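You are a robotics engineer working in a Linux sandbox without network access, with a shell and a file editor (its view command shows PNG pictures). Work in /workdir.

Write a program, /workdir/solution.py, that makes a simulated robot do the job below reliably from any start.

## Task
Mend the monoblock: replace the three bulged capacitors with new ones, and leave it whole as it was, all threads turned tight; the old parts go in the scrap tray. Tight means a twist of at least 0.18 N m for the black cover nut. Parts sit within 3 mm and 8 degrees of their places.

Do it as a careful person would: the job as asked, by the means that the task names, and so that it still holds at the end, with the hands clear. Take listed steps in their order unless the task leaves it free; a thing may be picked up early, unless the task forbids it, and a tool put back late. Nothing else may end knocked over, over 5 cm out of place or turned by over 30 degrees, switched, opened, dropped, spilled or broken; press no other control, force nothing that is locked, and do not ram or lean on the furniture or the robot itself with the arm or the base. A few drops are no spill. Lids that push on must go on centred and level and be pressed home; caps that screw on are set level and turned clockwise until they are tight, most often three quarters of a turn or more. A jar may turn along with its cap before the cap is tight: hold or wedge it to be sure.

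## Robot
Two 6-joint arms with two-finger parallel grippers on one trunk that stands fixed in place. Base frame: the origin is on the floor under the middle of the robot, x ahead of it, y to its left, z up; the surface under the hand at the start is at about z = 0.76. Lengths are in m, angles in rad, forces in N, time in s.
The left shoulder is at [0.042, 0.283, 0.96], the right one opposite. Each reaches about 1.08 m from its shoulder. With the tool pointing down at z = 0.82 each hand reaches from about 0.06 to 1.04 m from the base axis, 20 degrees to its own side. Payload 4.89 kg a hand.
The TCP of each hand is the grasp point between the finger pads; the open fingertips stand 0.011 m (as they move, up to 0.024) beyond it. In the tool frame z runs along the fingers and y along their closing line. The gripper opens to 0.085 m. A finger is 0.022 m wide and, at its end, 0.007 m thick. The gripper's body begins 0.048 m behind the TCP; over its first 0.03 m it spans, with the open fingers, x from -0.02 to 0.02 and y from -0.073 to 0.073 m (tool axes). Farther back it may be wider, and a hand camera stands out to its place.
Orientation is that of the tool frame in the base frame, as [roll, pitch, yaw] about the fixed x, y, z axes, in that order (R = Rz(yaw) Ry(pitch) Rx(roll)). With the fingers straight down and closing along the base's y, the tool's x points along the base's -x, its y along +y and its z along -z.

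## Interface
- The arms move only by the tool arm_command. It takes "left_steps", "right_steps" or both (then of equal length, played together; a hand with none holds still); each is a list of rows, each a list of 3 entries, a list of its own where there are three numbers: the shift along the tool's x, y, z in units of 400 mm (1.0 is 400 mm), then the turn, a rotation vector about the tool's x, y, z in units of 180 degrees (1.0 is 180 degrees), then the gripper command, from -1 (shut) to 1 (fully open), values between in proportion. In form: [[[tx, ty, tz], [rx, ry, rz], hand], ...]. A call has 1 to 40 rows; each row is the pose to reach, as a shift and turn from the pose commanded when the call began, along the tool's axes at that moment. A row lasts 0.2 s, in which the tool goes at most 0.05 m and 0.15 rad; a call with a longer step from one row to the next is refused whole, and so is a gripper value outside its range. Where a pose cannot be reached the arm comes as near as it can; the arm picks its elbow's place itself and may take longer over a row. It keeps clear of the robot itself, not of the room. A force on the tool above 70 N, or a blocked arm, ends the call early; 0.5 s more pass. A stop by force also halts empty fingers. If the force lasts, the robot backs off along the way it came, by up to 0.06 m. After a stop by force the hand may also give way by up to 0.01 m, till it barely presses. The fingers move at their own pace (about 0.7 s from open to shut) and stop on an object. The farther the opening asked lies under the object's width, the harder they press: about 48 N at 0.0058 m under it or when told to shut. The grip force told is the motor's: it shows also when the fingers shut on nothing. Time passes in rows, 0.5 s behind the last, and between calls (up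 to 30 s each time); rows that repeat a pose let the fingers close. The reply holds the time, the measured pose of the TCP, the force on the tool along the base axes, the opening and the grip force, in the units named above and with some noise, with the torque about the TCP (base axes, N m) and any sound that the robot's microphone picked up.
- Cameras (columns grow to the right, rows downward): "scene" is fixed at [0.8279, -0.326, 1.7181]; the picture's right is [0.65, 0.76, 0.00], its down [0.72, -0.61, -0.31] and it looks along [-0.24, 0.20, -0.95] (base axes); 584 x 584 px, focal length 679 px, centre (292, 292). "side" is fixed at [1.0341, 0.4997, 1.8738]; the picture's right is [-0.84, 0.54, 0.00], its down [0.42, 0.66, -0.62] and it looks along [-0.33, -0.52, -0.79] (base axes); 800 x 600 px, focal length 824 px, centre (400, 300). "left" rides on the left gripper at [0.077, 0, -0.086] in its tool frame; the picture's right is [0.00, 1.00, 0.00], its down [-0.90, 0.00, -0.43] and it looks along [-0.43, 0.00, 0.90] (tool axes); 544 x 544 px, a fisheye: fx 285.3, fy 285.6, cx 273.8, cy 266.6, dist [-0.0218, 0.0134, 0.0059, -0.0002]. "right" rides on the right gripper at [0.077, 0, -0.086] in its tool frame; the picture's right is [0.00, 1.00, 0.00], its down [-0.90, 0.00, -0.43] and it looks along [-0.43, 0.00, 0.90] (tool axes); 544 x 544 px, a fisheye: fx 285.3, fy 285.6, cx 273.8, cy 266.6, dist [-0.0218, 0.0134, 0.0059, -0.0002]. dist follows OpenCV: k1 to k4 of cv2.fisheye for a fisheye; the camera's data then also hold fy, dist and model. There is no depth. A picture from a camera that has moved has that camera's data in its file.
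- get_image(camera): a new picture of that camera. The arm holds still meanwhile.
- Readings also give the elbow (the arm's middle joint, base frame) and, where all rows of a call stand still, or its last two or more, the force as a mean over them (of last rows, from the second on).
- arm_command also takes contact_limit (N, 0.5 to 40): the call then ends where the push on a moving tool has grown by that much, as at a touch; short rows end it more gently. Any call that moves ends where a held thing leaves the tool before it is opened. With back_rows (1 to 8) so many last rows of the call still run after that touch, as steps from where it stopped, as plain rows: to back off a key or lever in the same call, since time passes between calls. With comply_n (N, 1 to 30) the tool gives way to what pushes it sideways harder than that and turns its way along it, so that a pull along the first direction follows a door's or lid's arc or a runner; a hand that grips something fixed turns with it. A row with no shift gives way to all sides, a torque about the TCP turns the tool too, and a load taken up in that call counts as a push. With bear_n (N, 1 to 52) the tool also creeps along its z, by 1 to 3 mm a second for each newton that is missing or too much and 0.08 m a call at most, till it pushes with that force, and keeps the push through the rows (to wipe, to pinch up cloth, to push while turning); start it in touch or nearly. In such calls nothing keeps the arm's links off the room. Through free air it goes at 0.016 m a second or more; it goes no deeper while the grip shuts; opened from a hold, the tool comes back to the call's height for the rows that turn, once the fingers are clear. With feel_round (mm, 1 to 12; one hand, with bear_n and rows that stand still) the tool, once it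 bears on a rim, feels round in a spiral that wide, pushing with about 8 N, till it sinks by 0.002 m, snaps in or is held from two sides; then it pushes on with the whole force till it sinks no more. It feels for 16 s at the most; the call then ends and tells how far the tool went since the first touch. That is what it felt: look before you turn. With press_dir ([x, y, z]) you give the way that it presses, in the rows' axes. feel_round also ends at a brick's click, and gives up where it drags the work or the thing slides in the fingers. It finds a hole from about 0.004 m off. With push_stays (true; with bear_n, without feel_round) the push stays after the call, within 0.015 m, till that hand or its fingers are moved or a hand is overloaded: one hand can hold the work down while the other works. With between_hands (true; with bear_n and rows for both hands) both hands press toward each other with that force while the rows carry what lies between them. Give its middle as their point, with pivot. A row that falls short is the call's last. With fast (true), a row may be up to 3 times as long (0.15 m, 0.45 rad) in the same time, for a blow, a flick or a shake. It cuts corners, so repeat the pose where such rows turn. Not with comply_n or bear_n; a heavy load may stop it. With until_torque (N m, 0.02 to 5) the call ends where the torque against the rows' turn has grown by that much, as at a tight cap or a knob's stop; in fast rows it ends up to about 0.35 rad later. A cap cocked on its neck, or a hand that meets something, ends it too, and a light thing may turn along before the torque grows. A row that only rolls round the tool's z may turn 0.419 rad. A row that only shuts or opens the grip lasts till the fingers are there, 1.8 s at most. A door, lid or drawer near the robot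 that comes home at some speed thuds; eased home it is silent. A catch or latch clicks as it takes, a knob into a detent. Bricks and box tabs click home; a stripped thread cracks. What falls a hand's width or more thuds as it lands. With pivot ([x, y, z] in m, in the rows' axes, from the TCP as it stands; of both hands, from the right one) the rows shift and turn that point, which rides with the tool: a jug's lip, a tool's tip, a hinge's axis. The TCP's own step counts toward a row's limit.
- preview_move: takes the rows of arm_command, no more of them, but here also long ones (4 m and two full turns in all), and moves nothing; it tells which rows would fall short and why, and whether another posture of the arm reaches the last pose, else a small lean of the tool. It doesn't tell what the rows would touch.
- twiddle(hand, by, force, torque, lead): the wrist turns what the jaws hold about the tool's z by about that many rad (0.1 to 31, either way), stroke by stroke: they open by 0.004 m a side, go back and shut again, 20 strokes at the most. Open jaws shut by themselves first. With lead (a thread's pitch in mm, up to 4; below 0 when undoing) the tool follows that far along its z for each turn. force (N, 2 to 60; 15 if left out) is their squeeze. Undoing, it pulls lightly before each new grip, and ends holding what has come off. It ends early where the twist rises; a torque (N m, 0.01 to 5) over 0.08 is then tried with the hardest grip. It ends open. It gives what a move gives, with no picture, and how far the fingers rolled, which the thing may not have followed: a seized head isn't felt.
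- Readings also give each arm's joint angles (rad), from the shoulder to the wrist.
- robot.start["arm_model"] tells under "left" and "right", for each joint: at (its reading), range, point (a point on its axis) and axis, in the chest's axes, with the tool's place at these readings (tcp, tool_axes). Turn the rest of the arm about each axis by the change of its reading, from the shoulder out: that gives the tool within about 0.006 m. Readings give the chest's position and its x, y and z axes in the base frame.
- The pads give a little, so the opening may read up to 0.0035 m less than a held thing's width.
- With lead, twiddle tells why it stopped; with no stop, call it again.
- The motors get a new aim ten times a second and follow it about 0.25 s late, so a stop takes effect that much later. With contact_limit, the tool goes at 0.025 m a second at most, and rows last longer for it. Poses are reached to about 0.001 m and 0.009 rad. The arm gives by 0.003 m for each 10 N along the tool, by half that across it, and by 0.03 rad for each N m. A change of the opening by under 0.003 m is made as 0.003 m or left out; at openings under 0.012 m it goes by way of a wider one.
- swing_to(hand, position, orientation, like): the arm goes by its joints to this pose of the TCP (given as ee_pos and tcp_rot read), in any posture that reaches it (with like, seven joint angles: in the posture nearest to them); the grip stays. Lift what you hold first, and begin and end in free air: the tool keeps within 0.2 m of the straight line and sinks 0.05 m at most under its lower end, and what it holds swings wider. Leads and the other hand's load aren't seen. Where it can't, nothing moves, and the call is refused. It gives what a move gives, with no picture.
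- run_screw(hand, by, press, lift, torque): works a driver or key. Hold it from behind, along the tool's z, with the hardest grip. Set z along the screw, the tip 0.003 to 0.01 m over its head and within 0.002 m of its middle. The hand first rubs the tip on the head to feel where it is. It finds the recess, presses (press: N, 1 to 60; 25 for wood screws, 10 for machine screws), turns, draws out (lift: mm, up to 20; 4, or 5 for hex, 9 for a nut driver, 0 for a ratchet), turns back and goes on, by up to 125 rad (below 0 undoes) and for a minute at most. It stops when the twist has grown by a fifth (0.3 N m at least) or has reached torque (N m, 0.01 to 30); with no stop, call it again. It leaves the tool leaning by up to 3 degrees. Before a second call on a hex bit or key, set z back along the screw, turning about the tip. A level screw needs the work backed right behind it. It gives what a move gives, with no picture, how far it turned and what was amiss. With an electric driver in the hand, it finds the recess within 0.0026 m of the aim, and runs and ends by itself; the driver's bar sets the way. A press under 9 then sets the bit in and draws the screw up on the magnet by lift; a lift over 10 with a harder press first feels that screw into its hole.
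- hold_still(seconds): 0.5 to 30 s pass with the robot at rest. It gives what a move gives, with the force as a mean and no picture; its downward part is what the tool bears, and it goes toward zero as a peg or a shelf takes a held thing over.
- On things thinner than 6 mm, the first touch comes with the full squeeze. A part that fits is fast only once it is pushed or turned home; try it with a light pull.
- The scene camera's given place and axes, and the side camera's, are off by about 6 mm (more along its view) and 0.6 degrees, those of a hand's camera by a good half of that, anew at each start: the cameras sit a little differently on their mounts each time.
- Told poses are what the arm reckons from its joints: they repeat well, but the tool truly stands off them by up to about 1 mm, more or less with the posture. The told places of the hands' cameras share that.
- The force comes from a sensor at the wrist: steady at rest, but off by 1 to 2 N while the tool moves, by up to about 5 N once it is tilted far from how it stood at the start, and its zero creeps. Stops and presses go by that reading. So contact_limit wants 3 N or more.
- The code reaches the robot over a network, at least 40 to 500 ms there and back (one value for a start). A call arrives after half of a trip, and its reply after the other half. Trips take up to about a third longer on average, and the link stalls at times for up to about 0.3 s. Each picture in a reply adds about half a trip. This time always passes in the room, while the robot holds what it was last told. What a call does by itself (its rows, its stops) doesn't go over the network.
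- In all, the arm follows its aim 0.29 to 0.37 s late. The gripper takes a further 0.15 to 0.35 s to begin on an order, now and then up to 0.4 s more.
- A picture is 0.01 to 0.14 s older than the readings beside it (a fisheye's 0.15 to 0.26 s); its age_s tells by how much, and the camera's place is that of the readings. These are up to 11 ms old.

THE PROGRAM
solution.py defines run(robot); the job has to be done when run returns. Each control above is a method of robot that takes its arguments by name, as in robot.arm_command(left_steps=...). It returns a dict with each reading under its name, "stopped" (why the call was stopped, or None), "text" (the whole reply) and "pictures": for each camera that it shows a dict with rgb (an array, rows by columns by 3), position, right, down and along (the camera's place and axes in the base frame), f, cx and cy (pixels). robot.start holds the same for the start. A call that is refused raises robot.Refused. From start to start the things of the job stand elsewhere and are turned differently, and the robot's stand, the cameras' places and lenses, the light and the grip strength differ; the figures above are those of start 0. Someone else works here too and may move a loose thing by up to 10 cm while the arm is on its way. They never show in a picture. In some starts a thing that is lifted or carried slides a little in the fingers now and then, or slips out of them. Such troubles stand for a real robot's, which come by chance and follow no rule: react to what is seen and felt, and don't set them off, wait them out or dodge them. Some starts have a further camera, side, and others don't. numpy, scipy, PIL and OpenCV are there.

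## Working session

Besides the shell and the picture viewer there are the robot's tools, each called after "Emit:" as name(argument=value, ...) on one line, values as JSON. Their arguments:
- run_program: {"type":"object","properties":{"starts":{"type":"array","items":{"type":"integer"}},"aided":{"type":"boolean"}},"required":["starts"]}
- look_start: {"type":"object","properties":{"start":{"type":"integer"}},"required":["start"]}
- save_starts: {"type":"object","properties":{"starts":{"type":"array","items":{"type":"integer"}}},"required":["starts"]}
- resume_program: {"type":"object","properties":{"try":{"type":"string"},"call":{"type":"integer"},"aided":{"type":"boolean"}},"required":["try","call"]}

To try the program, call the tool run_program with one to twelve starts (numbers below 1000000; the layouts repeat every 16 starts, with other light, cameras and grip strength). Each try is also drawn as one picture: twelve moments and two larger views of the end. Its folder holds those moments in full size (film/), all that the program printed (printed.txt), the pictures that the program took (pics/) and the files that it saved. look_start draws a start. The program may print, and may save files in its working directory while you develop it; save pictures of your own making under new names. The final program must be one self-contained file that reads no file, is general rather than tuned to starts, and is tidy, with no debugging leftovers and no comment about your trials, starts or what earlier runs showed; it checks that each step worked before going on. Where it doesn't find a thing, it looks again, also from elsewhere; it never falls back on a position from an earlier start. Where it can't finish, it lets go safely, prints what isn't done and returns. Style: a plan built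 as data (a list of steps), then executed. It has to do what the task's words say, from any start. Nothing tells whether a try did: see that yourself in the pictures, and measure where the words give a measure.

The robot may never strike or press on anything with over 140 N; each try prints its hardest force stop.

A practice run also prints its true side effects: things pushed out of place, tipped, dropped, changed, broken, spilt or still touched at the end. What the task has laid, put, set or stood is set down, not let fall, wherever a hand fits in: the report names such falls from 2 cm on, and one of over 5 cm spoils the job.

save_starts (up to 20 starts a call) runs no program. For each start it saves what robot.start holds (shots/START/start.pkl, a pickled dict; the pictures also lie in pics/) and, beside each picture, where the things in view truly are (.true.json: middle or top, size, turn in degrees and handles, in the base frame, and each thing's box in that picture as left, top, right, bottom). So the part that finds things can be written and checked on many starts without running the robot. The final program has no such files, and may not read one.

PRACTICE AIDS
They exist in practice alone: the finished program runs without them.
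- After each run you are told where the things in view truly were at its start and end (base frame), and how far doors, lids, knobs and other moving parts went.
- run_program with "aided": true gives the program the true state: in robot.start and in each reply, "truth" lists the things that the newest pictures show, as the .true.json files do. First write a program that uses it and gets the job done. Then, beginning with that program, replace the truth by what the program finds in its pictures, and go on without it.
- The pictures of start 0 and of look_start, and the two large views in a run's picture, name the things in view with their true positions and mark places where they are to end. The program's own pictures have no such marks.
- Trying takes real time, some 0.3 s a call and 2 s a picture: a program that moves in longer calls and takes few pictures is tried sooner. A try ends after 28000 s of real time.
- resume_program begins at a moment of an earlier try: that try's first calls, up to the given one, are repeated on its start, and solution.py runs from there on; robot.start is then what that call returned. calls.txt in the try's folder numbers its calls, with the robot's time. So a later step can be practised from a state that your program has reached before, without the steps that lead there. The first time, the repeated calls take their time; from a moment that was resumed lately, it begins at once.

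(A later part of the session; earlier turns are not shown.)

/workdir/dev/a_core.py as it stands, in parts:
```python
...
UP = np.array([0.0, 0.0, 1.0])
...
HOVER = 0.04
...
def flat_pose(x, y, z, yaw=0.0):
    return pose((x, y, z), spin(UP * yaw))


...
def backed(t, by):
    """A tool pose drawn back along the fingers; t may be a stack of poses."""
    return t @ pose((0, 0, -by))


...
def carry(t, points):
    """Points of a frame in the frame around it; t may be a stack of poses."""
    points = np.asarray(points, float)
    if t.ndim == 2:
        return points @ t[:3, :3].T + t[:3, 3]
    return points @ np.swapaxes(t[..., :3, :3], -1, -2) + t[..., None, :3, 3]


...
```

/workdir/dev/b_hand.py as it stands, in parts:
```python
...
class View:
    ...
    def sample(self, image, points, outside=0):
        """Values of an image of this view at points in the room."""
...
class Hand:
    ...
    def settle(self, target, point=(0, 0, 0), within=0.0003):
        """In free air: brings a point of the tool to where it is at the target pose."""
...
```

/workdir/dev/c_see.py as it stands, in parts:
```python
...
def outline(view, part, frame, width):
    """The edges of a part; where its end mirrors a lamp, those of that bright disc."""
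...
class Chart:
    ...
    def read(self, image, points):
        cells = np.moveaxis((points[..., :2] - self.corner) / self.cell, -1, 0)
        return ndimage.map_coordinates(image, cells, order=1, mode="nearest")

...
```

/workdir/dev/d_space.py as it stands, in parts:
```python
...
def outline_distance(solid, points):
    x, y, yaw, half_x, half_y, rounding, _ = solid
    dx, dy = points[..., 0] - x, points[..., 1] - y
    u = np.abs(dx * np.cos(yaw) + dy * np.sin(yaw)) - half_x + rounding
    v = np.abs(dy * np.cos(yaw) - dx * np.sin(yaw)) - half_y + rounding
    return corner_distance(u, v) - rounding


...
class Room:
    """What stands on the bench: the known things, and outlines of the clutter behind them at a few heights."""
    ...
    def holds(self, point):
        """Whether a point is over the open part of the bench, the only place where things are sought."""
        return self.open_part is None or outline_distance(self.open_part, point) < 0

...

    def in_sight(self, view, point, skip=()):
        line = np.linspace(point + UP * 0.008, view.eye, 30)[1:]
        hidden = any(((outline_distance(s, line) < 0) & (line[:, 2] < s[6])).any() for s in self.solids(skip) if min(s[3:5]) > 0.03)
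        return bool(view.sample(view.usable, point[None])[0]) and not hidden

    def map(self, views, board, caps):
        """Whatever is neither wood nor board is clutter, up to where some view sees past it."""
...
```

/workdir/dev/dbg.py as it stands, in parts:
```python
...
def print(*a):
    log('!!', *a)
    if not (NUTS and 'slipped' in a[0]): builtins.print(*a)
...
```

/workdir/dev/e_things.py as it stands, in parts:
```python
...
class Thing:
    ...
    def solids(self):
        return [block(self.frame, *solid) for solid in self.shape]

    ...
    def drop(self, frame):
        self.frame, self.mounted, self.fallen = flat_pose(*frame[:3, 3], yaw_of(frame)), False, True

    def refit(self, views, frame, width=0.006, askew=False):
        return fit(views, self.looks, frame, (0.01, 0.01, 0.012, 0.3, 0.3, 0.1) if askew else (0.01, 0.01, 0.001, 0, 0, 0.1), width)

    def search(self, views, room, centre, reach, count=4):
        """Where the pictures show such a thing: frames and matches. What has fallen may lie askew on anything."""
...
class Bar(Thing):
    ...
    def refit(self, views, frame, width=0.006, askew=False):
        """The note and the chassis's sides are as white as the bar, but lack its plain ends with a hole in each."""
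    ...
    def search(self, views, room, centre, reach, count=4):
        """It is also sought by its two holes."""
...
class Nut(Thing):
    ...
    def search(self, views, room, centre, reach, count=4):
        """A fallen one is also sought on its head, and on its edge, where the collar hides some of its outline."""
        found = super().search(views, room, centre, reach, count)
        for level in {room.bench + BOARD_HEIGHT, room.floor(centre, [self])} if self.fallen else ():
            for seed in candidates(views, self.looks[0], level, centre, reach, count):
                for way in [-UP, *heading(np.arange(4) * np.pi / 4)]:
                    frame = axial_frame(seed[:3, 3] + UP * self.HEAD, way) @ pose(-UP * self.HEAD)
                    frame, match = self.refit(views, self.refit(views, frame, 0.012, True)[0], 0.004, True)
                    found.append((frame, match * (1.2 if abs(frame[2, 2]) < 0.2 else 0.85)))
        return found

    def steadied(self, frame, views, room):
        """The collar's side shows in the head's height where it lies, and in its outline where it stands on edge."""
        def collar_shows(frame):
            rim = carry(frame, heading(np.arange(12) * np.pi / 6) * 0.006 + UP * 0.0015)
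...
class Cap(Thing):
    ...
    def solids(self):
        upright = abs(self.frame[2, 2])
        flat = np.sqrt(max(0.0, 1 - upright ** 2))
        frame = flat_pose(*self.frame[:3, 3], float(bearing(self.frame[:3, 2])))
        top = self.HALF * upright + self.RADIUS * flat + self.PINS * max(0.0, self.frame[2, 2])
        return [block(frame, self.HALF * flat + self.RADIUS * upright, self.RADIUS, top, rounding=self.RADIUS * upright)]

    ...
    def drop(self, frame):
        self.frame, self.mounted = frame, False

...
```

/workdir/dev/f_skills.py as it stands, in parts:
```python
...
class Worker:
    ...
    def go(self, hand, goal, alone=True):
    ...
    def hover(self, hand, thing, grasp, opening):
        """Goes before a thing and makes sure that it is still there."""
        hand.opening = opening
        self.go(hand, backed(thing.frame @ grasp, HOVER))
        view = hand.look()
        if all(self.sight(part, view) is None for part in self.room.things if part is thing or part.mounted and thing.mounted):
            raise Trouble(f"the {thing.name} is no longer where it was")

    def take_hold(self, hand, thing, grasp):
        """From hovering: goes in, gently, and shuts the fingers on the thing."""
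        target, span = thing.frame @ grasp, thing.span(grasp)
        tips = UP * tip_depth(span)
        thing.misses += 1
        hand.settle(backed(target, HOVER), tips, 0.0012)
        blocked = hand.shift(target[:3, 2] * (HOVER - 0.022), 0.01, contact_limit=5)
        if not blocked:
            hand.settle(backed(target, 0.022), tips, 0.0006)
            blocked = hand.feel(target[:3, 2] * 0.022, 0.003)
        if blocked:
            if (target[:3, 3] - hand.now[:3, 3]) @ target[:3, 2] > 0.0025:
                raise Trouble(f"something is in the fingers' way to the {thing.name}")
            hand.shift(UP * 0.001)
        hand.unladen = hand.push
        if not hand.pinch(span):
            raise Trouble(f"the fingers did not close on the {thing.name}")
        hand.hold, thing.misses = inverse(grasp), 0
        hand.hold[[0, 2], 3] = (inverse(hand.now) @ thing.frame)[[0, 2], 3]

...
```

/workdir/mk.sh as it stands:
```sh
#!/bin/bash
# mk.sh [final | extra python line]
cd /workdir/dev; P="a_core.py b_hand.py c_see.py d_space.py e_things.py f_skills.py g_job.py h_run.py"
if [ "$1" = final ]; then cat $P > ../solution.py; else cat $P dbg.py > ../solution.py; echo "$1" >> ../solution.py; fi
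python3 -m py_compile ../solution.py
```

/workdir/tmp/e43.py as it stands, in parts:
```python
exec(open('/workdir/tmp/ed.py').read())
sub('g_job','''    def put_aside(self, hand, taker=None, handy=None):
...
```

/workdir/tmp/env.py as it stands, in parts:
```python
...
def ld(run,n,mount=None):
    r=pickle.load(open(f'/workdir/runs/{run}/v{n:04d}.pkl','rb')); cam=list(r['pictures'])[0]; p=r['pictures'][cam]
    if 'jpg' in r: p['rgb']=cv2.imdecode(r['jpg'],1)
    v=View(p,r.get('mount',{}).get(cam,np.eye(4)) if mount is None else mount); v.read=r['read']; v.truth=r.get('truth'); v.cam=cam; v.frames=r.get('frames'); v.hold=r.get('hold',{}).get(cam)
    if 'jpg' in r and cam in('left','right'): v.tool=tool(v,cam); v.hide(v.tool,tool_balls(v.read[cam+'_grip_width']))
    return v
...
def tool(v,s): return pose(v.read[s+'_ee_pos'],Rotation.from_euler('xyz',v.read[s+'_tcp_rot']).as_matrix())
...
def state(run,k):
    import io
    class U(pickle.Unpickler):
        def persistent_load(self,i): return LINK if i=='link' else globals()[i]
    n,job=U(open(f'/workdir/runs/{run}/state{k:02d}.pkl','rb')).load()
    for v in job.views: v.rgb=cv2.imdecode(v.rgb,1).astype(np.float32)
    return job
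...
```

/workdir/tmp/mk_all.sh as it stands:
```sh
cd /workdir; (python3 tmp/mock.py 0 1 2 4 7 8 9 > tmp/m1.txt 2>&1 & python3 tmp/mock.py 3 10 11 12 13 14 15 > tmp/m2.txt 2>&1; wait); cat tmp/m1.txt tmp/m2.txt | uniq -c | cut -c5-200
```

View /workdir/tmp/a.jpg

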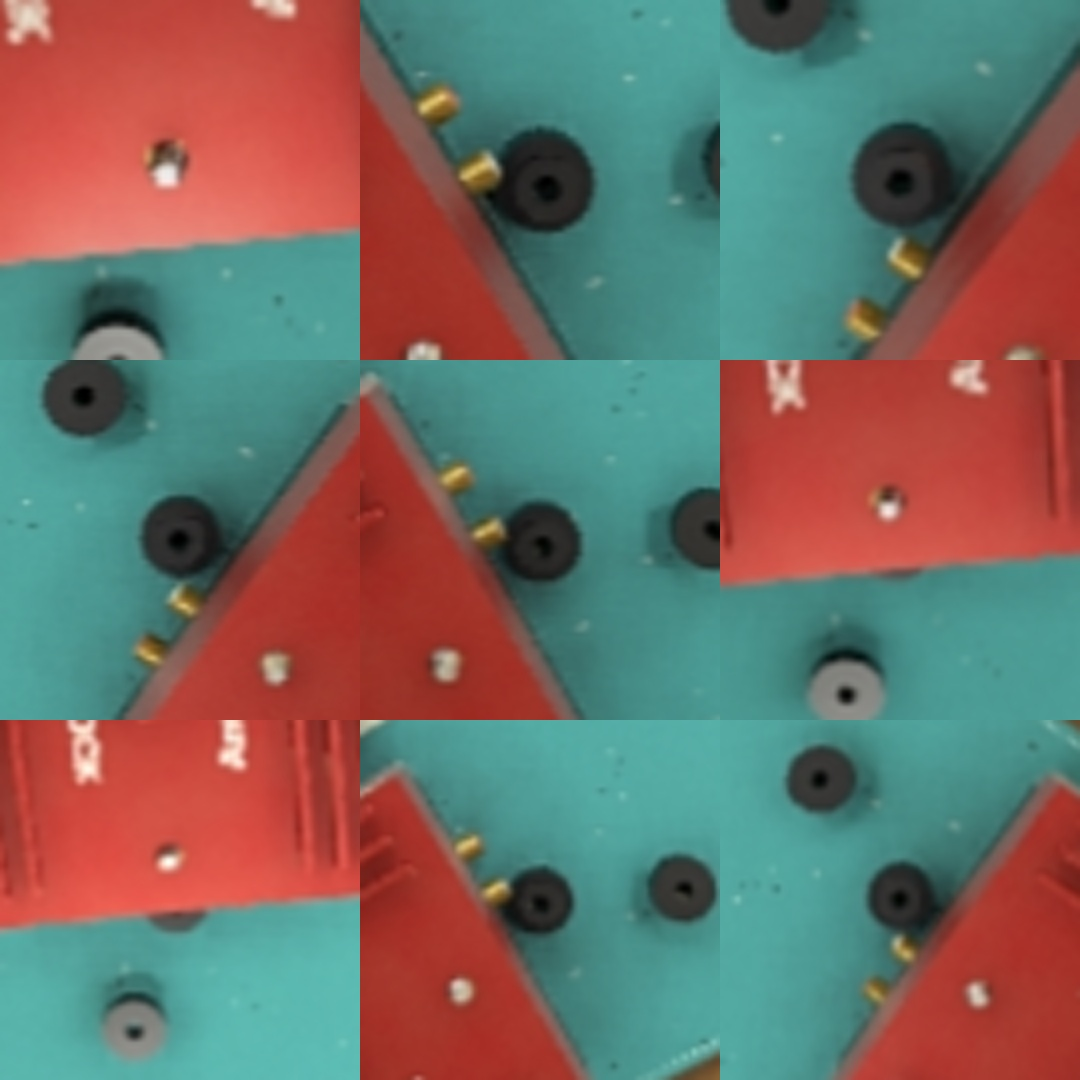

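```bash
cd /workdir; cat dev/c_see.py
```

```text
# ---------------------------------------------------------------- seeing

SHADES = {
    "red": lambda r, g, b: 2 * (r - g - np.abs(g - b)) / (r + 20),
    "green": lambda r, g, b: 2.5 * (g - np.maximum(r, b)) / (g + 20),
    "blue": lambda r, g, b: 2 * (b - np.maximum(3 * r - 2 * g, g)) / (b + 20),
    "yellow": lambda r, g, b: 1.5 * (g - b - 3 * np.abs(0.86 * r - g)) / (g + 20),
    "teal": lambda r, g, b: 2.5 * (np.minimum(g, b) - r - np.abs(g - b)) / (g + 20),
    "pink": lambda r, g, b: (np.minimum(r - g, 0.7 * b) - 2 * np.maximum(g - b, 0)) / 50,
    "brown": lambda r, g, b: 5 / (r + 20) * np.min(
        [0.9 * r - g, 2 * (g - b), 1.5 * g - 0.66 * r, 1.4 * b - 0.63 * g, 1.4 * r - 2.5 * g + 1.1 * b], axis=0),
    "wood": lambda r, g, b: np.minimum(1 - (np.abs(g - 0.7 * r) + np.maximum(b - 0.72 * g, 0)) / (0.22 * r + 2), (r - b - 12) / 30),
    "grey": lambda r, g, b: 1 - 2.4 * np.ptp([r, g, b], axis=0) / (np.max([r, g, b], axis=0) + 20),
    "black": lambda r, g, b: 1.25 - (np.ptp([r, g, b], axis=0) + 0.2 * g) / 40,
    "glare": lambda r, g, b: np.minimum(SHADES["grey"](r, g, b), g / 60 - 1),
    "white": lambda r, g, b: np.min([r, g, b], axis=0) / 130 - 0.2,
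}
LINK_HOLES = np.array([(0.0195, side * y, z) for y, z in ((0.02949, -0.05844), (0.02387, -0.06497)) for side in (-1, 1)])


def shade(view, name):
    """An image that is about 1 where a pixel has the named colour, and 0 or less where it has not."""
    if name not in view.layers:
        view.layers[name] = SHADES[name](*cv2.split(view.rgb)).astype(np.float32)
    return view.layers[name]


class Prism:
    """A part of a thing's looks: a circle (one size) or rectangle (two half sizes) drawn out along z."""

    def __init__(self, colour, size, low, high=None, x=0.0, y=0.0, hole=False, glossy=False, count=40, sides=(0, 1, 2, 3)):
        self.colour, self.centre, self.sign, self.glossy = colour, vec(x, y, 0), -1 if hole else 1, glossy
        self.low, self.high = low, low if high is None else high
        self.radius = size if np.isscalar(size) else None
        if self.radius:
            self.normals = heading(np.arange(count) * 2 * np.pi / count)
            self.points = self.normals * size + self.centre
        else:
            half, points, normals = vec(size, 0), [], []
            for out in heading(np.array(sides) * QUARTER):
                along = np.cross(UP, out) * half
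                n = max(4, round(count * np.abs(along).sum() / (2 * half.sum())))
                points += [out * half + along * share for share in np.linspace(-1, 1, n + 2)[1:-1]]
                normals += [out] * n
            self.points, self.normals = np.array(points) + self.centre, np.array(normals)

    def contour(self, eye):
        """Points on the outline as it shows from the eye, and the way out of the colour at each."""
        facing = ((eye - self.points) * self.normals).sum(1) > 0
        points, ways = [], []
        for z, up in ((self.high, 1), (self.low, -1)):
            on = facing ^ (up * (eye[2] - z) > 0)
            rim, out = self.points[on] + UP * z, self.normals[on]
            way = unit(np.cross(rim - eye, np.cross(UP, out)))
            points.append(rim)
            ways.append(way * np.sign((way * (out + UP * up)).sum(1))[:, None])
        aside = (eye - self.centre) * [1, 1, 0]
        if self.radius and np.linalg.norm(aside) > 2 * self.radius:
            n = int(len(self.points) * (self.high - self.low) / (2 * np.pi * self.radius) * np.hypot(*unit(eye)[:2]))
            for side in (-1, 1):
                out = heading(bearing(aside) + side * np.arccos(self.radius / np.linalg.norm(aside)))
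                points.append(self.centre + out * self.radius + UP * np.linspace(self.low, self.high, n + 2)[1:-1, None])
                ways.append(np.tile(out, (n, 1)))
        return np.vstack(points), self.sign * np.vstack(ways)


def edges(view, part, frame, width):
    """Seeks a part's outline within width of where it should be. Rows: point, way, miss, pixel size, strength."""
    eye = carry(inverse(frame), view.eye)
    points, ways = part.contour(eye)
    pixel = np.linalg.norm(points - eye, axis=1) / view.focal[0]
    step, index = np.maximum(width, 3 * pixel) / 10, np.arange(-16, 17)
    lines = carry(frame, (points[:, None] + (step[:, None] * index)[..., None] * ways[:, None]).reshape(-1, 3))
    lines = lines.reshape(-1, len(index), 3)
    profile = view.sample(shade(view, part.colour), lines)
    usable = view.sample(view.usable, lines) > 0
    drop = -8 * ndimage.gaussian_filter1d(profile, 2.2, order=1)[:, 6:-6]
    inside = np.clip(2.5 * ndimage.gaussian_filter1d(profile, 1.5)[:, 1:-11], 0, 1)
    clear = ndimage.minimum_filter1d(usable, 9)[:, 6:-6]
    strength = np.clip(drop, 0, None) * inside * clear
    best = np.argmax(np.sqrt(strength) * (1 - 0.005 * index[6:-6] ** 2), 1)
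    found = np.clip(2.5 * np.take_along_axis(strength, best[:, None], 1)[:, 0], 0, 1)
    slope = np.linalg.norm(ndimage.gaussian_filter1d(view.sample(view.rgb, lines), 2.2, 1, order=1), axis=2)[:, 6:-6]
    for _ in range(5):
        middle = np.clip(best, 1, 19)
        around = np.take_along_axis(slope, middle[:, None] + [-1, 0, 1], 1)
        best = middle + np.argmax(around, 1) - 1
    bend = np.minimum(around @ [1, -2, 1], -1e-6)
    miss = (middle - 10 + np.clip(around @ [0.5, 0, -0.5] / bend, -1, 1)) * step
    return np.c_[points, ways, miss, pixel, found][clear[:, 10]]


def outline(view, part, frame, width):
    """The edges of a part; where its end mirrors a lamp, those of that bright disc."""
    rows = edges(view, part, frame, width)
    if not part.glossy:
        return rows
    end = np.clip(carry(inverse(frame), view.eye)[2], part.low, part.high)
    lit = edges(view, Prism("glare", part.radius, end), frame, width)
    return lit if 0.65 * lit[:, -1].sum() > rows[:, -1].sum() else rows


def fit(views, parts, frame, slack, width=0.006, axes=None):
    """Moves a frame till the outlines of its parts lie on the pictures' edges. slack tells how far it may be off
    along and about the axes (its own if none are given). Returns it, and the share of the outlines that match."""
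    stiff, moved = 1 / np.maximum(np.asarray(slack, float), 1e-6) ** 2, np.zeros(6)
    inner = np.eye(3) if axes is None else axes.T @ frame[:3, :3]
    for width in width * np.array([1, 0.8, 0.5, 0.3, 0.15, 0, 0]):
        rows = np.vstack([outline(view, part, frame, width) for view in views for part in parts] + [np.zeros((0, 9))])
        if len(rows) < 12:
            return frame, 0.0
        point, way, miss, pixel, found = rows[:, :3] @ inner.T, rows[:, 3:6] @ inner.T, *rows[:, 6:].T
        lever, move = np.c_[way, np.cross(point, way)], np.zeros(6)
        for scale in (2, 1, 0.7):
            off = (miss - lever @ move) / (scale * np.maximum(pixel, width / 4))
            weight = found ** 2 / (1 + off ** 2) ** 2 / (2 * pixel) ** 2
            move = np.linalg.solve((lever.T * weight) @ lever + np.diag(stiff), lever.T @ (weight * miss) - stiff * moved)
        frame, moved = frame @ pose(move[:3] @ inner, spin(move[3:] @ inner)), moved + move
    return frame, float(np.mean(found * np.exp(-((miss - lever @ move) / (1.2 * pixel)) ** 2)))


class Chart:
    """A square grid over a part of the bench."""

    def __init__(self, centre, half, cell):
        self.cell, self.corner = cell, np.asarray(centre[:2]) - half
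        self.shape = tuple(np.ceil(2 * np.broadcast_to(half, 2) / cell).astype(int))

    def place(self, cells, z):
        cells = np.asarray(cells)
        return np.concatenate([self.corner + cells * self.cell, np.full(cells.shape[:-1] + (1,), z)], -1)

    def plane(self, z):
        return self.place(np.moveaxis(np.indices(self.shape), 0, -1), z)

    def read(self, image, points):
        cells = np.moveaxis((points[..., :2] - self.corner) / self.cell, -1, 0)
        return ndimage.map_coordinates(image, cells, order=1, mode="nearest")

    def votes(self, views, colours, z):
        """For each cell at that height: how many views show one of the colours there, and how many show the cell."""
        plane, shown, seen = self.plane(z), 0.0, 0.0
        for view in views:
            usable = view.sample(view.usable, plane)
            colour = view.sample(np.max([shade(view, name) for name in colours], 0), plane)
            shown, seen = shown + np.clip(2.5 * colour - 0.5, 0, 1) * usable, seen + usable.astype(float)
        return shown, seen


def candidates(views, part, level, centre, reach, count, allowed=lambda points: True):
    """Frames on a level, within reach of a centre, at which the pictures have a patch like that part."""
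    half = np.abs(part.points - part.centre).max(0)
    cell, rim = np.clip(half[:2].min() / 7, 0.0015, 0.007), min(0.6 * half[:2].min(), 0.015)
    chart, size = Chart(centre, np.add(reach, half.max()), cell), int((np.hypot(*half[:2]) + rim) / cell) + 1
    shown, seen = chart.votes(views, [part.colour], level + (part.low + 2 * part.high) / 3)
    evidence = shown / (seen + 0.5)
    offsets = (np.moveaxis(np.indices((2 * size + 1,) * 2), 0, -1) - size) * cell
    yaws = [0.0] if part.radius else np.arange(-QUARTER, QUARTER, 1.5 * cell / half.max())
    score, turn = np.zeros(chart.shape), np.zeros(chart.shape)
    for yaw in yaws:
        away = outline_distance(block(flat_pose(0, 0, 0, yaw), *half[:2], 0, rounding=part.radius or 0), offsets)
        inside, around = away < 0, (away > cell) & (away < cell + rim)
        likeness = cv2.filter2D(evidence, -1, inside / inside.sum() - 0.8 * around / around.sum(), borderType=cv2.BORDER_CONSTANT)
        score, turn = np.maximum(score, likeness), np.where(likeness > score, yaw, turn)
    score *= allowed(chart.plane(level))
    peaks = np.argwhere((score == ndimage.maximum_filter(score, int(2.4 * half[:2].min() / cell))) & (score > 0.08))
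    peaks = sorted(map(tuple, peaks), key=lambda peak: -score[peak])[:count]
    return [flat_pose(*chart.place(peak, level), turn[peak]) for peak in peaks]


def landmarks(view, z):
    """Distinct spots of a picture laid flat on the bench: places, rays in the camera's axes, looks."""
    chart = Chart(view.eye + view.frame[:3, 2] * 0.08, 0.26, 0.0008)
    plane = chart.plane(z)
    flat = view.sample(view.rgb.mean(2).astype(np.uint8), plane)
    mask = cv2.erode(view.sample(view.usable, plane), np.ones((9, 9), np.uint8))
    spots, looks = cv2.SIFT_create(1500, contrastThreshold=0.012).detectAndCompute(flat, mask)
    if len(spots) < 10:
        return None
    places = chart.place([spot.pt[::-1] for spot in spots], z)
    return places, unit((places - view.eye) @ view.frame[:3, :3]), looks, np.array([(s.angle, s.size) for s in spots])


def dark_dots(views, pixels):
    """The middles of the dark dots that all these pictures have near those pixels."""
    grey = cv2.GaussianBlur(np.log(np.median([view.rgb.mean(2) for view in views], 0) + 5), (0, 0), 1)
    dark = cv2.morphologyEx(grey, cv2.MORPH_BLACKHAT, cv2.getStructuringElement(cv2.MORPH_ELLIPSE, (15, 15)))
    windows = [cv2.getRectSubPix(cv2.GaussianBlur(dark, (0, 0), 2.5), (27, 27), tuple(pixel)) for pixel in pixels]
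    return pixels - 13 + [ndimage.center_of_mass(np.maximum(window - 0.6 * window.max(), 1e-9))[::-1] for window in windows]


def calibrate(views, z):
    """How a hand's camera truly sits on its mount, from spots seen in several pictures and from the holes in the
    open gripper's links. Returns the mount and the spots' heights."""
    found = [(view, marks) for view in views if (marks := landmarks(view, z))]
    pairs = []
    for k, (one, a) in enumerate(found):
        for other, b in found[:k]:
            near = cv2.BFMatcher().knnMatch(a[2], b[2], k=2)
            i, j = np.array([(m.queryIdx, m.trainIdx) for m, n in near if m.distance < 0.8 * n.distance], int).reshape(-1, 2).T
            good = ((np.linalg.norm(a[0][i] - b[0][j], axis=1) < 0.05) & (a[3][i, 1] < 12)
                    & (np.abs(wrap(a[3][i, 0] - b[3][j, 0], 360)) < 20))
            pairs.append((one.told, other.told, a[1][i[good]], b[1][j[good]]))
    if sum(len(pair[2]) for pair in pairs) < 80:
        raise Trouble("the hand's camera shows too little to be calibrated")

    def rays(x):
        mount = pose(x[:3], spin(x[3:]))
        for one, other, a, b in pairs:
            one, other = one @ mount, other @ mount
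            yield one[:3, 3], other[:3, 3] - one[:3, 3], a @ one[:3, :3].T, b @ other[:3, :3].T

    def misses(x):
        parts = [x[:3] * 100, x[3:] * 50]
        for _, base, a, b in rays(x):
            na, nb = np.cross(base, a), np.cross(base, b)
            parts.append(285 * (na * b).sum(1) / np.sqrt((na ** 2).sum(1) + (nb ** 2).sum(1)))
        return np.concatenate(parts)

    def holes(x, view=views[0]):
        return view.pixels(carry(view.frame @ inverse(view.told @ pose(x[:3], spin(x[3:]))) @ view.tool, LINK_HOLES))

    x = least_squares(misses, np.zeros(6), loss="soft_l1", f_scale=0.5, x_scale=1e-3).x
    x = least_squares(misses, x, loss="cauchy", f_scale=0.3, x_scale=1e-3).x
    dots = dark_dots(views, holes(x))
    both = least_squares(lambda x: vec(misses(x), np.repeat(holes(x) - dots, 30)), x, loss="soft_l1", f_scale=0.5, x_scale=1e-3).x
    x = both if np.abs(holes(both) - dots).max() < 1.2 else x
    heights = []
    for eye, base, a, b in rays(x):
        normal = np.cross(a, b)
        good = (np.linalg.norm(normal, axis=1) > 0.25) & (np.abs(unit(normal) @ base) < 0.0006)
        depth = (np.cross(base, b) * normal).sum(1) / ((normal ** 2).sum(1) + 1e-12)
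        heights.append((eye[2] + a[:, 2] * depth)[good])
    return pose(x[:3], spin(x[3:])), np.concatenate(heights)


def bench_level(heights, near):
    """The height of the bench at which most spots lie on it or on the board."""
    levels = near + np.arange(-0.02, 0.02, 0.0001)
    support = sum(np.exp(-((heights - levels[:, None] - step) / 0.0015) ** 2).sum(1) for step in (0, BOARD_HEIGHT))
    return levels[np.argmax(support)]
```

```bash
cd /workdir; sed -n 300,380p dev/e_things.py; ls runs/033_start81 | grep state
```

```text
    def resting(self, yaw, hold):
        """On its side; if it is held by one end, on the other."""
        if hold[2, 2] > 0.75:
            return shifted(self.upright(yaw + QUARTER), UP * self.PINS)
        return flat_pose(0, 0, self.HALF, yaw) if hold[2, 2] < -0.75 else on_its_side(self.RADIUS, yaw, hold)

    @property
    def standing(self):
        return self.frame[2, 2] < -0.9

    def solids(self):
        upright = abs(self.frame[2, 2])
        flat = np.sqrt(max(0.0, 1 - upright ** 2))
        frame = flat_pose(*self.frame[:3, 3], float(bearing(self.frame[:3, 2])))
        top = self.HALF * upright + self.RADIUS * flat + self.PINS * max(0.0, self.frame[2, 2])
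        return [block(frame, self.HALF * flat + self.RADIUS * upright, self.RADIUS, top, rounding=self.RADIUS * upright)]

    def balls(self):
        rim = heading(np.arange(10) * np.pi / 5) * (self.RADIUS - 0.003)
        points = np.vstack([rim + UP * z for z in (-0.012, 0, 0.012)] + [UP * (self.HALF + self.PINS - 0.003)])
        return np.c_[points, np.full(len(points), 0.003)]

    def middle(self):
        return self.frame[:3, 3]

    def held_looks(self):
        return self.looks + [self.face]

    def drop(self, frame):
        self.frame, self.mounted = frame, False

    def refit(self, views, frame, width=0.006):
        """Its outline has to show and to match. The side of one that stands is in shadow, so its top counts too;
        a brown one that lies has to be brown all over, since the bench's grain can mimic its outline."""
        can, slack = self.looks[0], (0.005, 0.005, 0.005, 0.3, 0.3, 0)
        frame, match = fit(views, [can], frame, slack, width)
        ways = np.tile(can.normals, (5, 1))
        side = ways * self.RADIUS + UP * np.repeat(np.linspace(-0.011, 0.011, 5), len(can.normals))[:, None]
        if abs(frame[2, 2]) > 0.75:
            top = Prism(can.colour, self.RADIUS, np.sign(frame[2, 2]) * self.HALF, count=64)
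            frame, match = fit(views, [can, top], frame, slack, 0.003)
        elif can.colour == "brown":
            lit = carry(frame, side[ways @ frame[2, :3] > 0.3])
            match *= min(np.mean(np.max([view.sample(shade(view, "brown"), lit) for view in views], 0) > 0.45) / 0.5, 1)
        shown = sum(view.sample(view.usable, carry(frame, 1.4 * side)).mean() ** 4 for view in views)
        return frame, match * min(shown / 1.8, 1)

    def search(self, views, room, centre, reach, count=4):
        blob, found, tried = Prism(self.looks[0].colour, 0.0135, 0), [], []
        ways = [UP, *heading(np.arange(4) * np.pi / 4), *unit(heading(np.arange(4) * QUARTER) + 1.4 * UP)]
        for seed in [s for rise in (0.016, 0.036, 0.056) for s in candidates(views, blob, room.bench + rise, centre, reach, count, room.holds)]:
            near = [view for view in views if room.in_sight(view, seed[:3, 3])]
            near = sorted(near, key=lambda view: np.linalg.norm(view.eye - seed[:3, 3]))[:5]
            place = fit(near, self.looks, seed, (0.01, 0.01, 0.015, 0, 0, 0), 0.012)[0][:3, 3]
            new = all(np.linalg.norm(place - other) > 0.008 for other in tried)
            if new and len(near) > 1 and room.bench < place[2] < room.floor(place) + 0.05:
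                tried.append(place)
                found.append(max((self.refit(near, axial_frame(place, way)) for way in ways), key=lambda one: one[1]))
        found.sort(key=lambda one: -one[1])
        return [one for k, one in enumerate(found) if all(apart(one[0], better) > 0.018 for better, _ in found[:k])]

    def steadied(self, frame, views, room):
        return frame

    def side_grasps(self, leans, sides, alongs, depths):
        """Ways to take it across the can, from no flatter than the gripper allows, and what each costs."""
        ways = grid(np.arange(24) * np.pi / 12, leans, sides, alongs, depths)
        grasps = np.array([cap_grasp(*way) for way in ways])
        tools = self.frame @ grasps
        cant, steep = np.abs(tools[:, 2, 1]), -tools[:, 2, 2]
        costs = 1.5 * cant + 0.3 * (1 - steep) + 15 * np.abs(ways[:, 3] - alongs[0]) + 250 * np.abs(ways[:, 4] - depths[0])
        good = (cant < 0.52) & (steep > 0.6)
        return grasps[good], costs[good]

    def top_grasps(self):
        return self.side_grasps((0, 0.06, 0.12, 0.2), (1, -1), (0.007,), (0,))

    def slanted_grasps(self):
        """Ways to take it so that it can be stood on its pins."""
        return self.side_grasps((0.91, 0.82), (1,), (0, -0.002), (0.005, 0.004))
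state00.pkl
state01.pkl
state02.pkl
```

```bash
cd /workdir; cat > tmp/t42.py <<'E'
exec(open('/workdir/tmp/env.py').read())
ks=sorted(glob.glob('/workdir/runs/033_start81/state*.pkl'))
job=state('033_start81',int(ks[-1][-6:-4]))
nut=job.nuts[1]; job.nuts[0].frame=flat_pose(0.758,0.101,0.772); job.nuts[0].mounted=False
for ns in ((183,185,187),(189,191,193),(207,209,211)):
    vs=[ld('033_start81',n) for n in ns]
    nut.drop(flat_pose(0.7375,0.0294,0.8766))
    seed=flat_pose(0.738,0.054,0.772)
    print([job.room.in_sight(v,seed[:3,3]+UP*0.005) for v in vs])
    for sub in (vs,[v for v in vs if job.room.in_sight(v,seed[:3,3]+UP*0.005)]):
        f=sorted([(round(m,2),fr[:3,3],round(fr[2,2],2)) for fr,m in nut.search(sub,job.room,nut.frame[:3,3],0.13)],key=lambda a:-a[0])
        print(len(sub),[x for x in f if np.linalg.norm(x[1][:2]-seed[:2,3])<0.01][:3])
E
python3 tmp/t42.py
```

```text
[False, True, True]
3 [(np.float64(0.49), array([0.738 , 0.0538, 0.7663]), np.float64(0.99)), (np.float64(0.48), array([0.7381, 0.0538, 0.7663]), np.float64(1.0)), (0.48, array([0.7398, 0.0542, 0.785 ]), np.float64(-1.0))]
2 [(np.float64(0.72), array([0.738 , 0.0539, 0.7662]), np.float64(1.0)), (np.float64(0.72), array([0.738 , 0.0539, 0.7663]), np.float64(1.0)), (0.72, array([0.7398, 0.0542, 0.785 ]), np.float64(-1.0))]
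[True, True, False]
3 [(np.float64(0.58), array([0.7397, 0.0538, 0.7657]), np.float64(1.0)), (np.float64(0.58), array([0.74  , 0.0537, 0.7657]), np.float64(0.99)), (np.float64(0.58), array([0.74  , 0.0536, 0.7657]), np.float64(0.99))]
2 [(np.float64(0.73), array([0.7403, 0.0535, 0.766 ]), np.float64(0.99)), (np.float64(0.73), array([0.7403, 0.0535, 0.766 ]), np.float64(0.99)), (np.float64(0.73), array([0.7402, 0.0536, 0.7661]), np.float64(0.99))]
[True, True, True]
3 [(0.59, array([0.7388, 0.0469, 0.7744]), np.float64(0.47)), (np.float64(0.54), array([0.7392, 0.0542, 0.7665]), np.float64(1.0)), (np.float64(0.54), array([0.739 , 0.0544, 0.7667]), np.float64(1.0))]
3 [(0.59, array([0.7388, 0.0469, 0.7744]), np.float64(0.47)), (np.float64(0.54), array([0.7392, 0.0542, 0.7665]), np.float64(1.0)), (np.float64(0.54), array([0.739 , 0.0544, 0.7667]), np.float64(1.0))]
```

```bash
cd /workdir; cp -r dev dev_bak8; cat > tmp/e1.py <<'E'
exec(open('/workdir/tmp/ed.py').read())
sub('d_space.py','''    def in_sight(self, view, point, skip=()):
        line = np.linspace(point + UP * 0.008, view.eye, 30)[1:]
        hidden = any(((outline_distance(s, line) < 0) & (line[:, 2] < s[6])).any() for s in self.solids(skip) if min(s[3:5]) > 0.03)
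        return bool(view.sample(view.usable, point[None])[0]) and not hidden
''','''    def hides(self, view, point):
        """Whether something broad stands between a camera and a point."""
        line = np.linspace(point + UP * 0.008, view.eye, 30)[1:]
        return any(((outline_distance(s, line) < 0) & (line[:, 2] < s[6])).any() for s in self.solids() if min(s[3:5]) > 0.03)

    def in_sight(self, view, point):
        return bool(view.sample(view.usable, point[None])[0]) and not self.hides(view, point)
''')
sub('e_things.py','''                    found.append((frame, match * (1.2 if abs(frame[2, 2]) < 0.2 else 0.85)))
        return found
''','''                    found.append((frame, match * (1.2 if abs(frame[2, 2]) < 0.2 else 0.85)))
                if 1 < len(clear := [view for view in views if not room.hides(view, seed[:3, 3])]) < len(views):
                    frame, match = self.refit(clear, self.refit(clear, seed, 0.012, True)[0], 0.004, True)
                    found.append((frame, 0.85 * match))
        return found
''')
sub('e_things.py','''"""A fallen one is also sought on its head, and on its edge, where the collar hides some of its outline."""''','''"""A fallen one is also sought on its head, on its edge, where the collar hides some of its outline,
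        and beside the monoblock, where not every picture shows it."""''')
sub('f_skills.py','''        hand.opening = opening
        self.go(hand, backed(thing.frame @ grasp, HOVER))
''','''        hand.opening = opening
        thing.misses += 1
        self.go(hand, backed(thing.frame @ grasp, HOVER))
''')
sub('f_skills.py','''        thing.misses += 1
        hand.settle(backed''','''        hand.settle(backed''')
E
cat tmp/ed.py; python3 tmp/e1.py; grep -n 'in_sight\|misses' dev/[a-h]_*.py; cat tmp/t40.py
```

```text
def sub(f,a,b):
    s=open(f'/workdir/dev/{f}.py').read(); assert s.count(a)==1,(f,s.count(a),a); open(f'/workdir/dev/{f}.py','w').write(s.replace(a,b))
def between(f,a,b,new):
    s=open(f'/workdir/dev/{f}.py').read(); assert s.count(a)==1,(f,s.count(a),a); i=s.index(a); j=s.index(b,i+len(a)) if b else len(s); open(f'/workdir/dev/{f}.py','w').write(s[:i]+new+s[j:])
dev/c_see.py:215:    def misses(x):
dev/c_see.py:225:    x = least_squares(misses, np.zeros(6), loss="soft_l1", f_scale=0.5, x_scale=1e-3).x
dev/c_see.py:226:    x = least_squares(misses, x, loss="cauchy", f_scale=0.3, x_scale=1e-3).x
dev/c_see.py:228:    both = least_squares(lambda x: vec(misses(x), np.repeat(holes(x) - dots, 30)), x, loss="soft_l1", f_scale=0.5, x_scale=1e-3).x
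dev/d_space.py:47:    def in_sight(self, view, point, skip=()):
dev/e_things.py:39:        self.fallen, self.misses = False, 0
dev/e_things.py:352:            near = [view for view in views if room.in_sight(view, seed[:3, 3])]
dev/e_things.py:406:        views = [view for view in views if room.in_sight(view, place)]
dev/f_skills.py:113:                              + 0.03 * np.abs(hand.chain.joints(tools)[0][:, 5]) + (0.1 + 0.5 * thing.misses) * self.dice.random(len(k)))
dev/f_skills.py:132:        thing.misses += 1
dev/f_skills.py:145:        hand.hold, thing.misses = inverse(grasp), 0
dev/g_job.py:506:        if cap.misses < 2 and (way := self.choose(hands, cap, *cap.slanted_grasps(), stands, 0.0015)):
import glob,re,sys
n=0
for r in sorted(glob.glob(f'/workdir/runs/{sys.argv[1]}_*/log.txt')):
    L=open(r).read().split('\n'); C=None; out=[]
    for i,l in enumerate(L):
        if C is None and (m:=re.search(r'locate \w+ cover<(\S+) (\S+)',l)): C=[float(m[1]),float(m[2]),0.772]
        if 'DROPPED' in l:
            n+=1
            p=[round(100*(float(x)-c)) for x,c in zip(re.search(r'<(\S+) (\S+) (\S+)',l).groups(),C)]
            nxt=next((m for m in L[i+1:] if (m.startswith('   locate') and 'cover nut' in m) or 'not to be seen' in m),'')
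            m=re.search(r'<(\S+) (\S+) (\S+) .*\s(\S+)\s*\]',nxt)
            out.append('%s>%s'%(','.join(map(str,p)),(','.join(str(round(100*(float(x)-c))) for x,c in zip(m.groups(),C))+'/'+m[4]) if m else 'LOST'))
    print(r[14:25],' '.join(out))
print(n)Traceback (most recent call last):
  File "/workdir/tmp/e1.py", line 2, in <module>
    sub('d_space.py','''    def in_sight(self, view, point, skip=()):
    ~~~^^^^^^^^^^^^^^^^^^^^^^^^^^^^^^^^^^^^^^^^^^^^^^^^^^^^^^^^^^^^^^
            line = np.linspace(point + UP * 0.008, view.eye, 30)[1:]
            ^^^^^^^^^^^^^^^^^^^^^^^^^^^^^^^^^^^^^^^^^^^^^^^^^^^^^^^^
    ...<8 lines>...
            return bool(view.sample(view.usable, point[None])[0]) and not self.hides(view, point)
            ^^^^^^^^^^^^^^^^^^^^^^^^^^^^^^^^^^^^^^^^^^^^^^^^^^^^^^^^^^^^^^^^^^^^^^^^^^^^^^^^^^^^^
    ''')
    ^^^^
  File "<string>", line 2, in sub
FileNotFoundError: [Errno 2] No such file or directory: '/workdir/dev/d_space.py.py'
```

```bash
cd /workdir; sed -i -E "s/sub\('([a-z_]+)\.py'/sub('\1'/" tmp/e1.py; python3 tmp/e1.py; nproc; cat > tmp/t43.py <<'E'
exec(open('/workdir/tmp/env.py').read())
import re
from multiprocessing import Pool
cv2.setNumThreads(1)
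def cases():
    for r in sorted(glob.glob('/workdir/runs/033_*/log.txt')):
        L=open(r).read().split('\n'); run=r.split('/')[3]
        for i,l in enumerate(L):
            if 'DROPPED cover nut' in l:
                p=[float(x) for x in re.search(r'<(\S+) (\S+) (\S+)',l).groups()]
                pics=[]
                for m in L[i+1:]:
                    if m.startswith('   locate') or 'not to be seen' in m: break
                    if (q:=re.match(r'   \[(\d+)\] pic',m)): pics.append(int(q[1]))
                for k in range(0,min(len(pics),15)-2,3): yield run,p,pics[k:k+3]
def one(c):
    run,p,ns=c
    job=state(run,2); vs=[ld(run,n) for n in ns]
    T={tuple(t['centre']):t for v in vs for t in v.truth or [] if 'nut' in t['name']}
    nut=job.nuts[0]; job.nuts[1].frame=None
    res=[]
    for on in (0,1):
        nut.drop(flat_pose(*p)); 
        job.room.hides=(lambda v,q: Room.hides(job.room,v,q)) if on else (lambda v,q: False)
        f=[(fr,m) for fr,m in nut.search(vs,job.room,vs[0].tool[:3,3],0.16) if job.room.holds(fr[:3,3])]
        d=lambda fr:min([np.linalg.norm(carry(fr,UP*0.007)-c) for c in T]+[9])
        true=[round(max([m for fr,m in f if np.linalg.norm(carry(fr,UP*0.007)-c)<0.012]+[0]),2) for c in T]
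        false=round(max([m for fr,m in f if d(fr)>0.02]+[0]),2)
        res.append(([float(t) for t in true],float(false)))
    return run,ns[0],res
with Pool(4) as P:
    out=P.map(one,list(cases()))
print(len(out))
for o in out:
    if o[2][0]!=o[2][1]: print(o)
E
OMP_NUM_THREADS=1 timeout 570 python3 tmp/t43.py
```

```text
2
```

```bash
cd /workdir; pkill -f t43.py; python3 - <<'E'
s=open('/workdir/tmp/t43.py').read()
s=s.replace("for on in (0,1):","for on in ((0,1) if np.hypot(*(np.array(p[:2])-job.chassis.frame[:2,3]))<0.25 else ()):").replace("Pool(4)","Pool(2)").replace("if o[2][0]!=o[2][1]","if o[2] and o[2][0]!=o[2][1]").replace("min(len(pics),15)","min(len(pics),9)")
open('/workdir/tmp/t43.py','w').write(s)
E
OMP_NUM_THREADS=1 nohup python3 tmp/t43.py > tmp/t43.txt 2>&1; cat tmp/t43.txt
```

```text
Still running in the background as job /tmp/bash_jobs.1000/6de3d5c0ab8d (pid 12681).
```

```bash
cd /workdir; cat tmp/t43.txt
```

```text
127
('033_start81', 183, [([0.49, 0.88], 0.58), ([0.72, 0.88], 0.58)])
('033_start81', 189, [([0.58, 0.9], 0.58), ([0.73, 0.9], 0.58)])
('033_start82', 613, [([0.71, 0.59], 0.43), ([0.71, 0.7], 0.43)])
('033_start82', 619, [([0.76, 0.65], 0.3), ([0.76, 0.73], 0.3)])
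('033_start83', 575, [([0.74, 0.6], 0.41), ([0.74, 0.77], 0.41)])
('033_start83', 581, [([0.67, 0.61], 0.44), ([0.67, 0.75], 0.44)])
('033_start87', 405, [([0.51, 0.3, 0.43], 0.73), ([0.51, 0.36, 0.45], 0.73)])
('033_start89', 295, [([0.72, 0.65], 0.53), ([0.72, 0.8], 0.53)])
('033_start89', 553, [([0.72, 0.66], 0.4), ([0.72, 0.7], 0.4)])
('033_start94', 193, [([0.7, 0.82], 0.52), ([0.73, 0.82], 0.52)])
('033_start95', 484, [([0.76, 0.58], 0.49), ([0.76, 0.79], 0.49)])
```

```bash
cd /workdir; ./mk.sh; timeout 570 bash tmp/mk_all.sh 2>&1 | tail -20; cp final_v1.py solution.py
```

```text
  1 === start 7 3
  1   done to 16 calls 351 t 788 cpu 20
  1 === start 8 3
  1   done to 16 calls 361 t 783 cpu 25
  1 === start 9 3
  1   done to 16 calls 348 t 763 cpu 26
  1 === start 3 3
  1   done to 16 calls 335 t 745 cpu 24
  1 === start 10 3
  1   done to 16 calls 335 t 739 cpu 27
  1 === start 11 3
  1   done to 16 calls 364 t 817 cpu 17
  1 === start 12 3
  1   done to 16 calls 350 t 779 cpu 22
  1 === start 13 3
  1   done to 16 calls 339 t 767 cpu 22
  1 === start 14 3
  1   done to 16 calls 363 t 808 cpu 25
  1 === start 15 3
  1   done to 16 calls 363 t 807 cpu 26
```

```bash
cd /workdir; ./mk.sh; python3 -c "import ast;ast.parse(open('solution.py').read())"; grep -n '^DROP\|^NUTS' solution.py
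```

```text
2252:DROP = 0; FLIPS = False
2253:NUTS = 0
```

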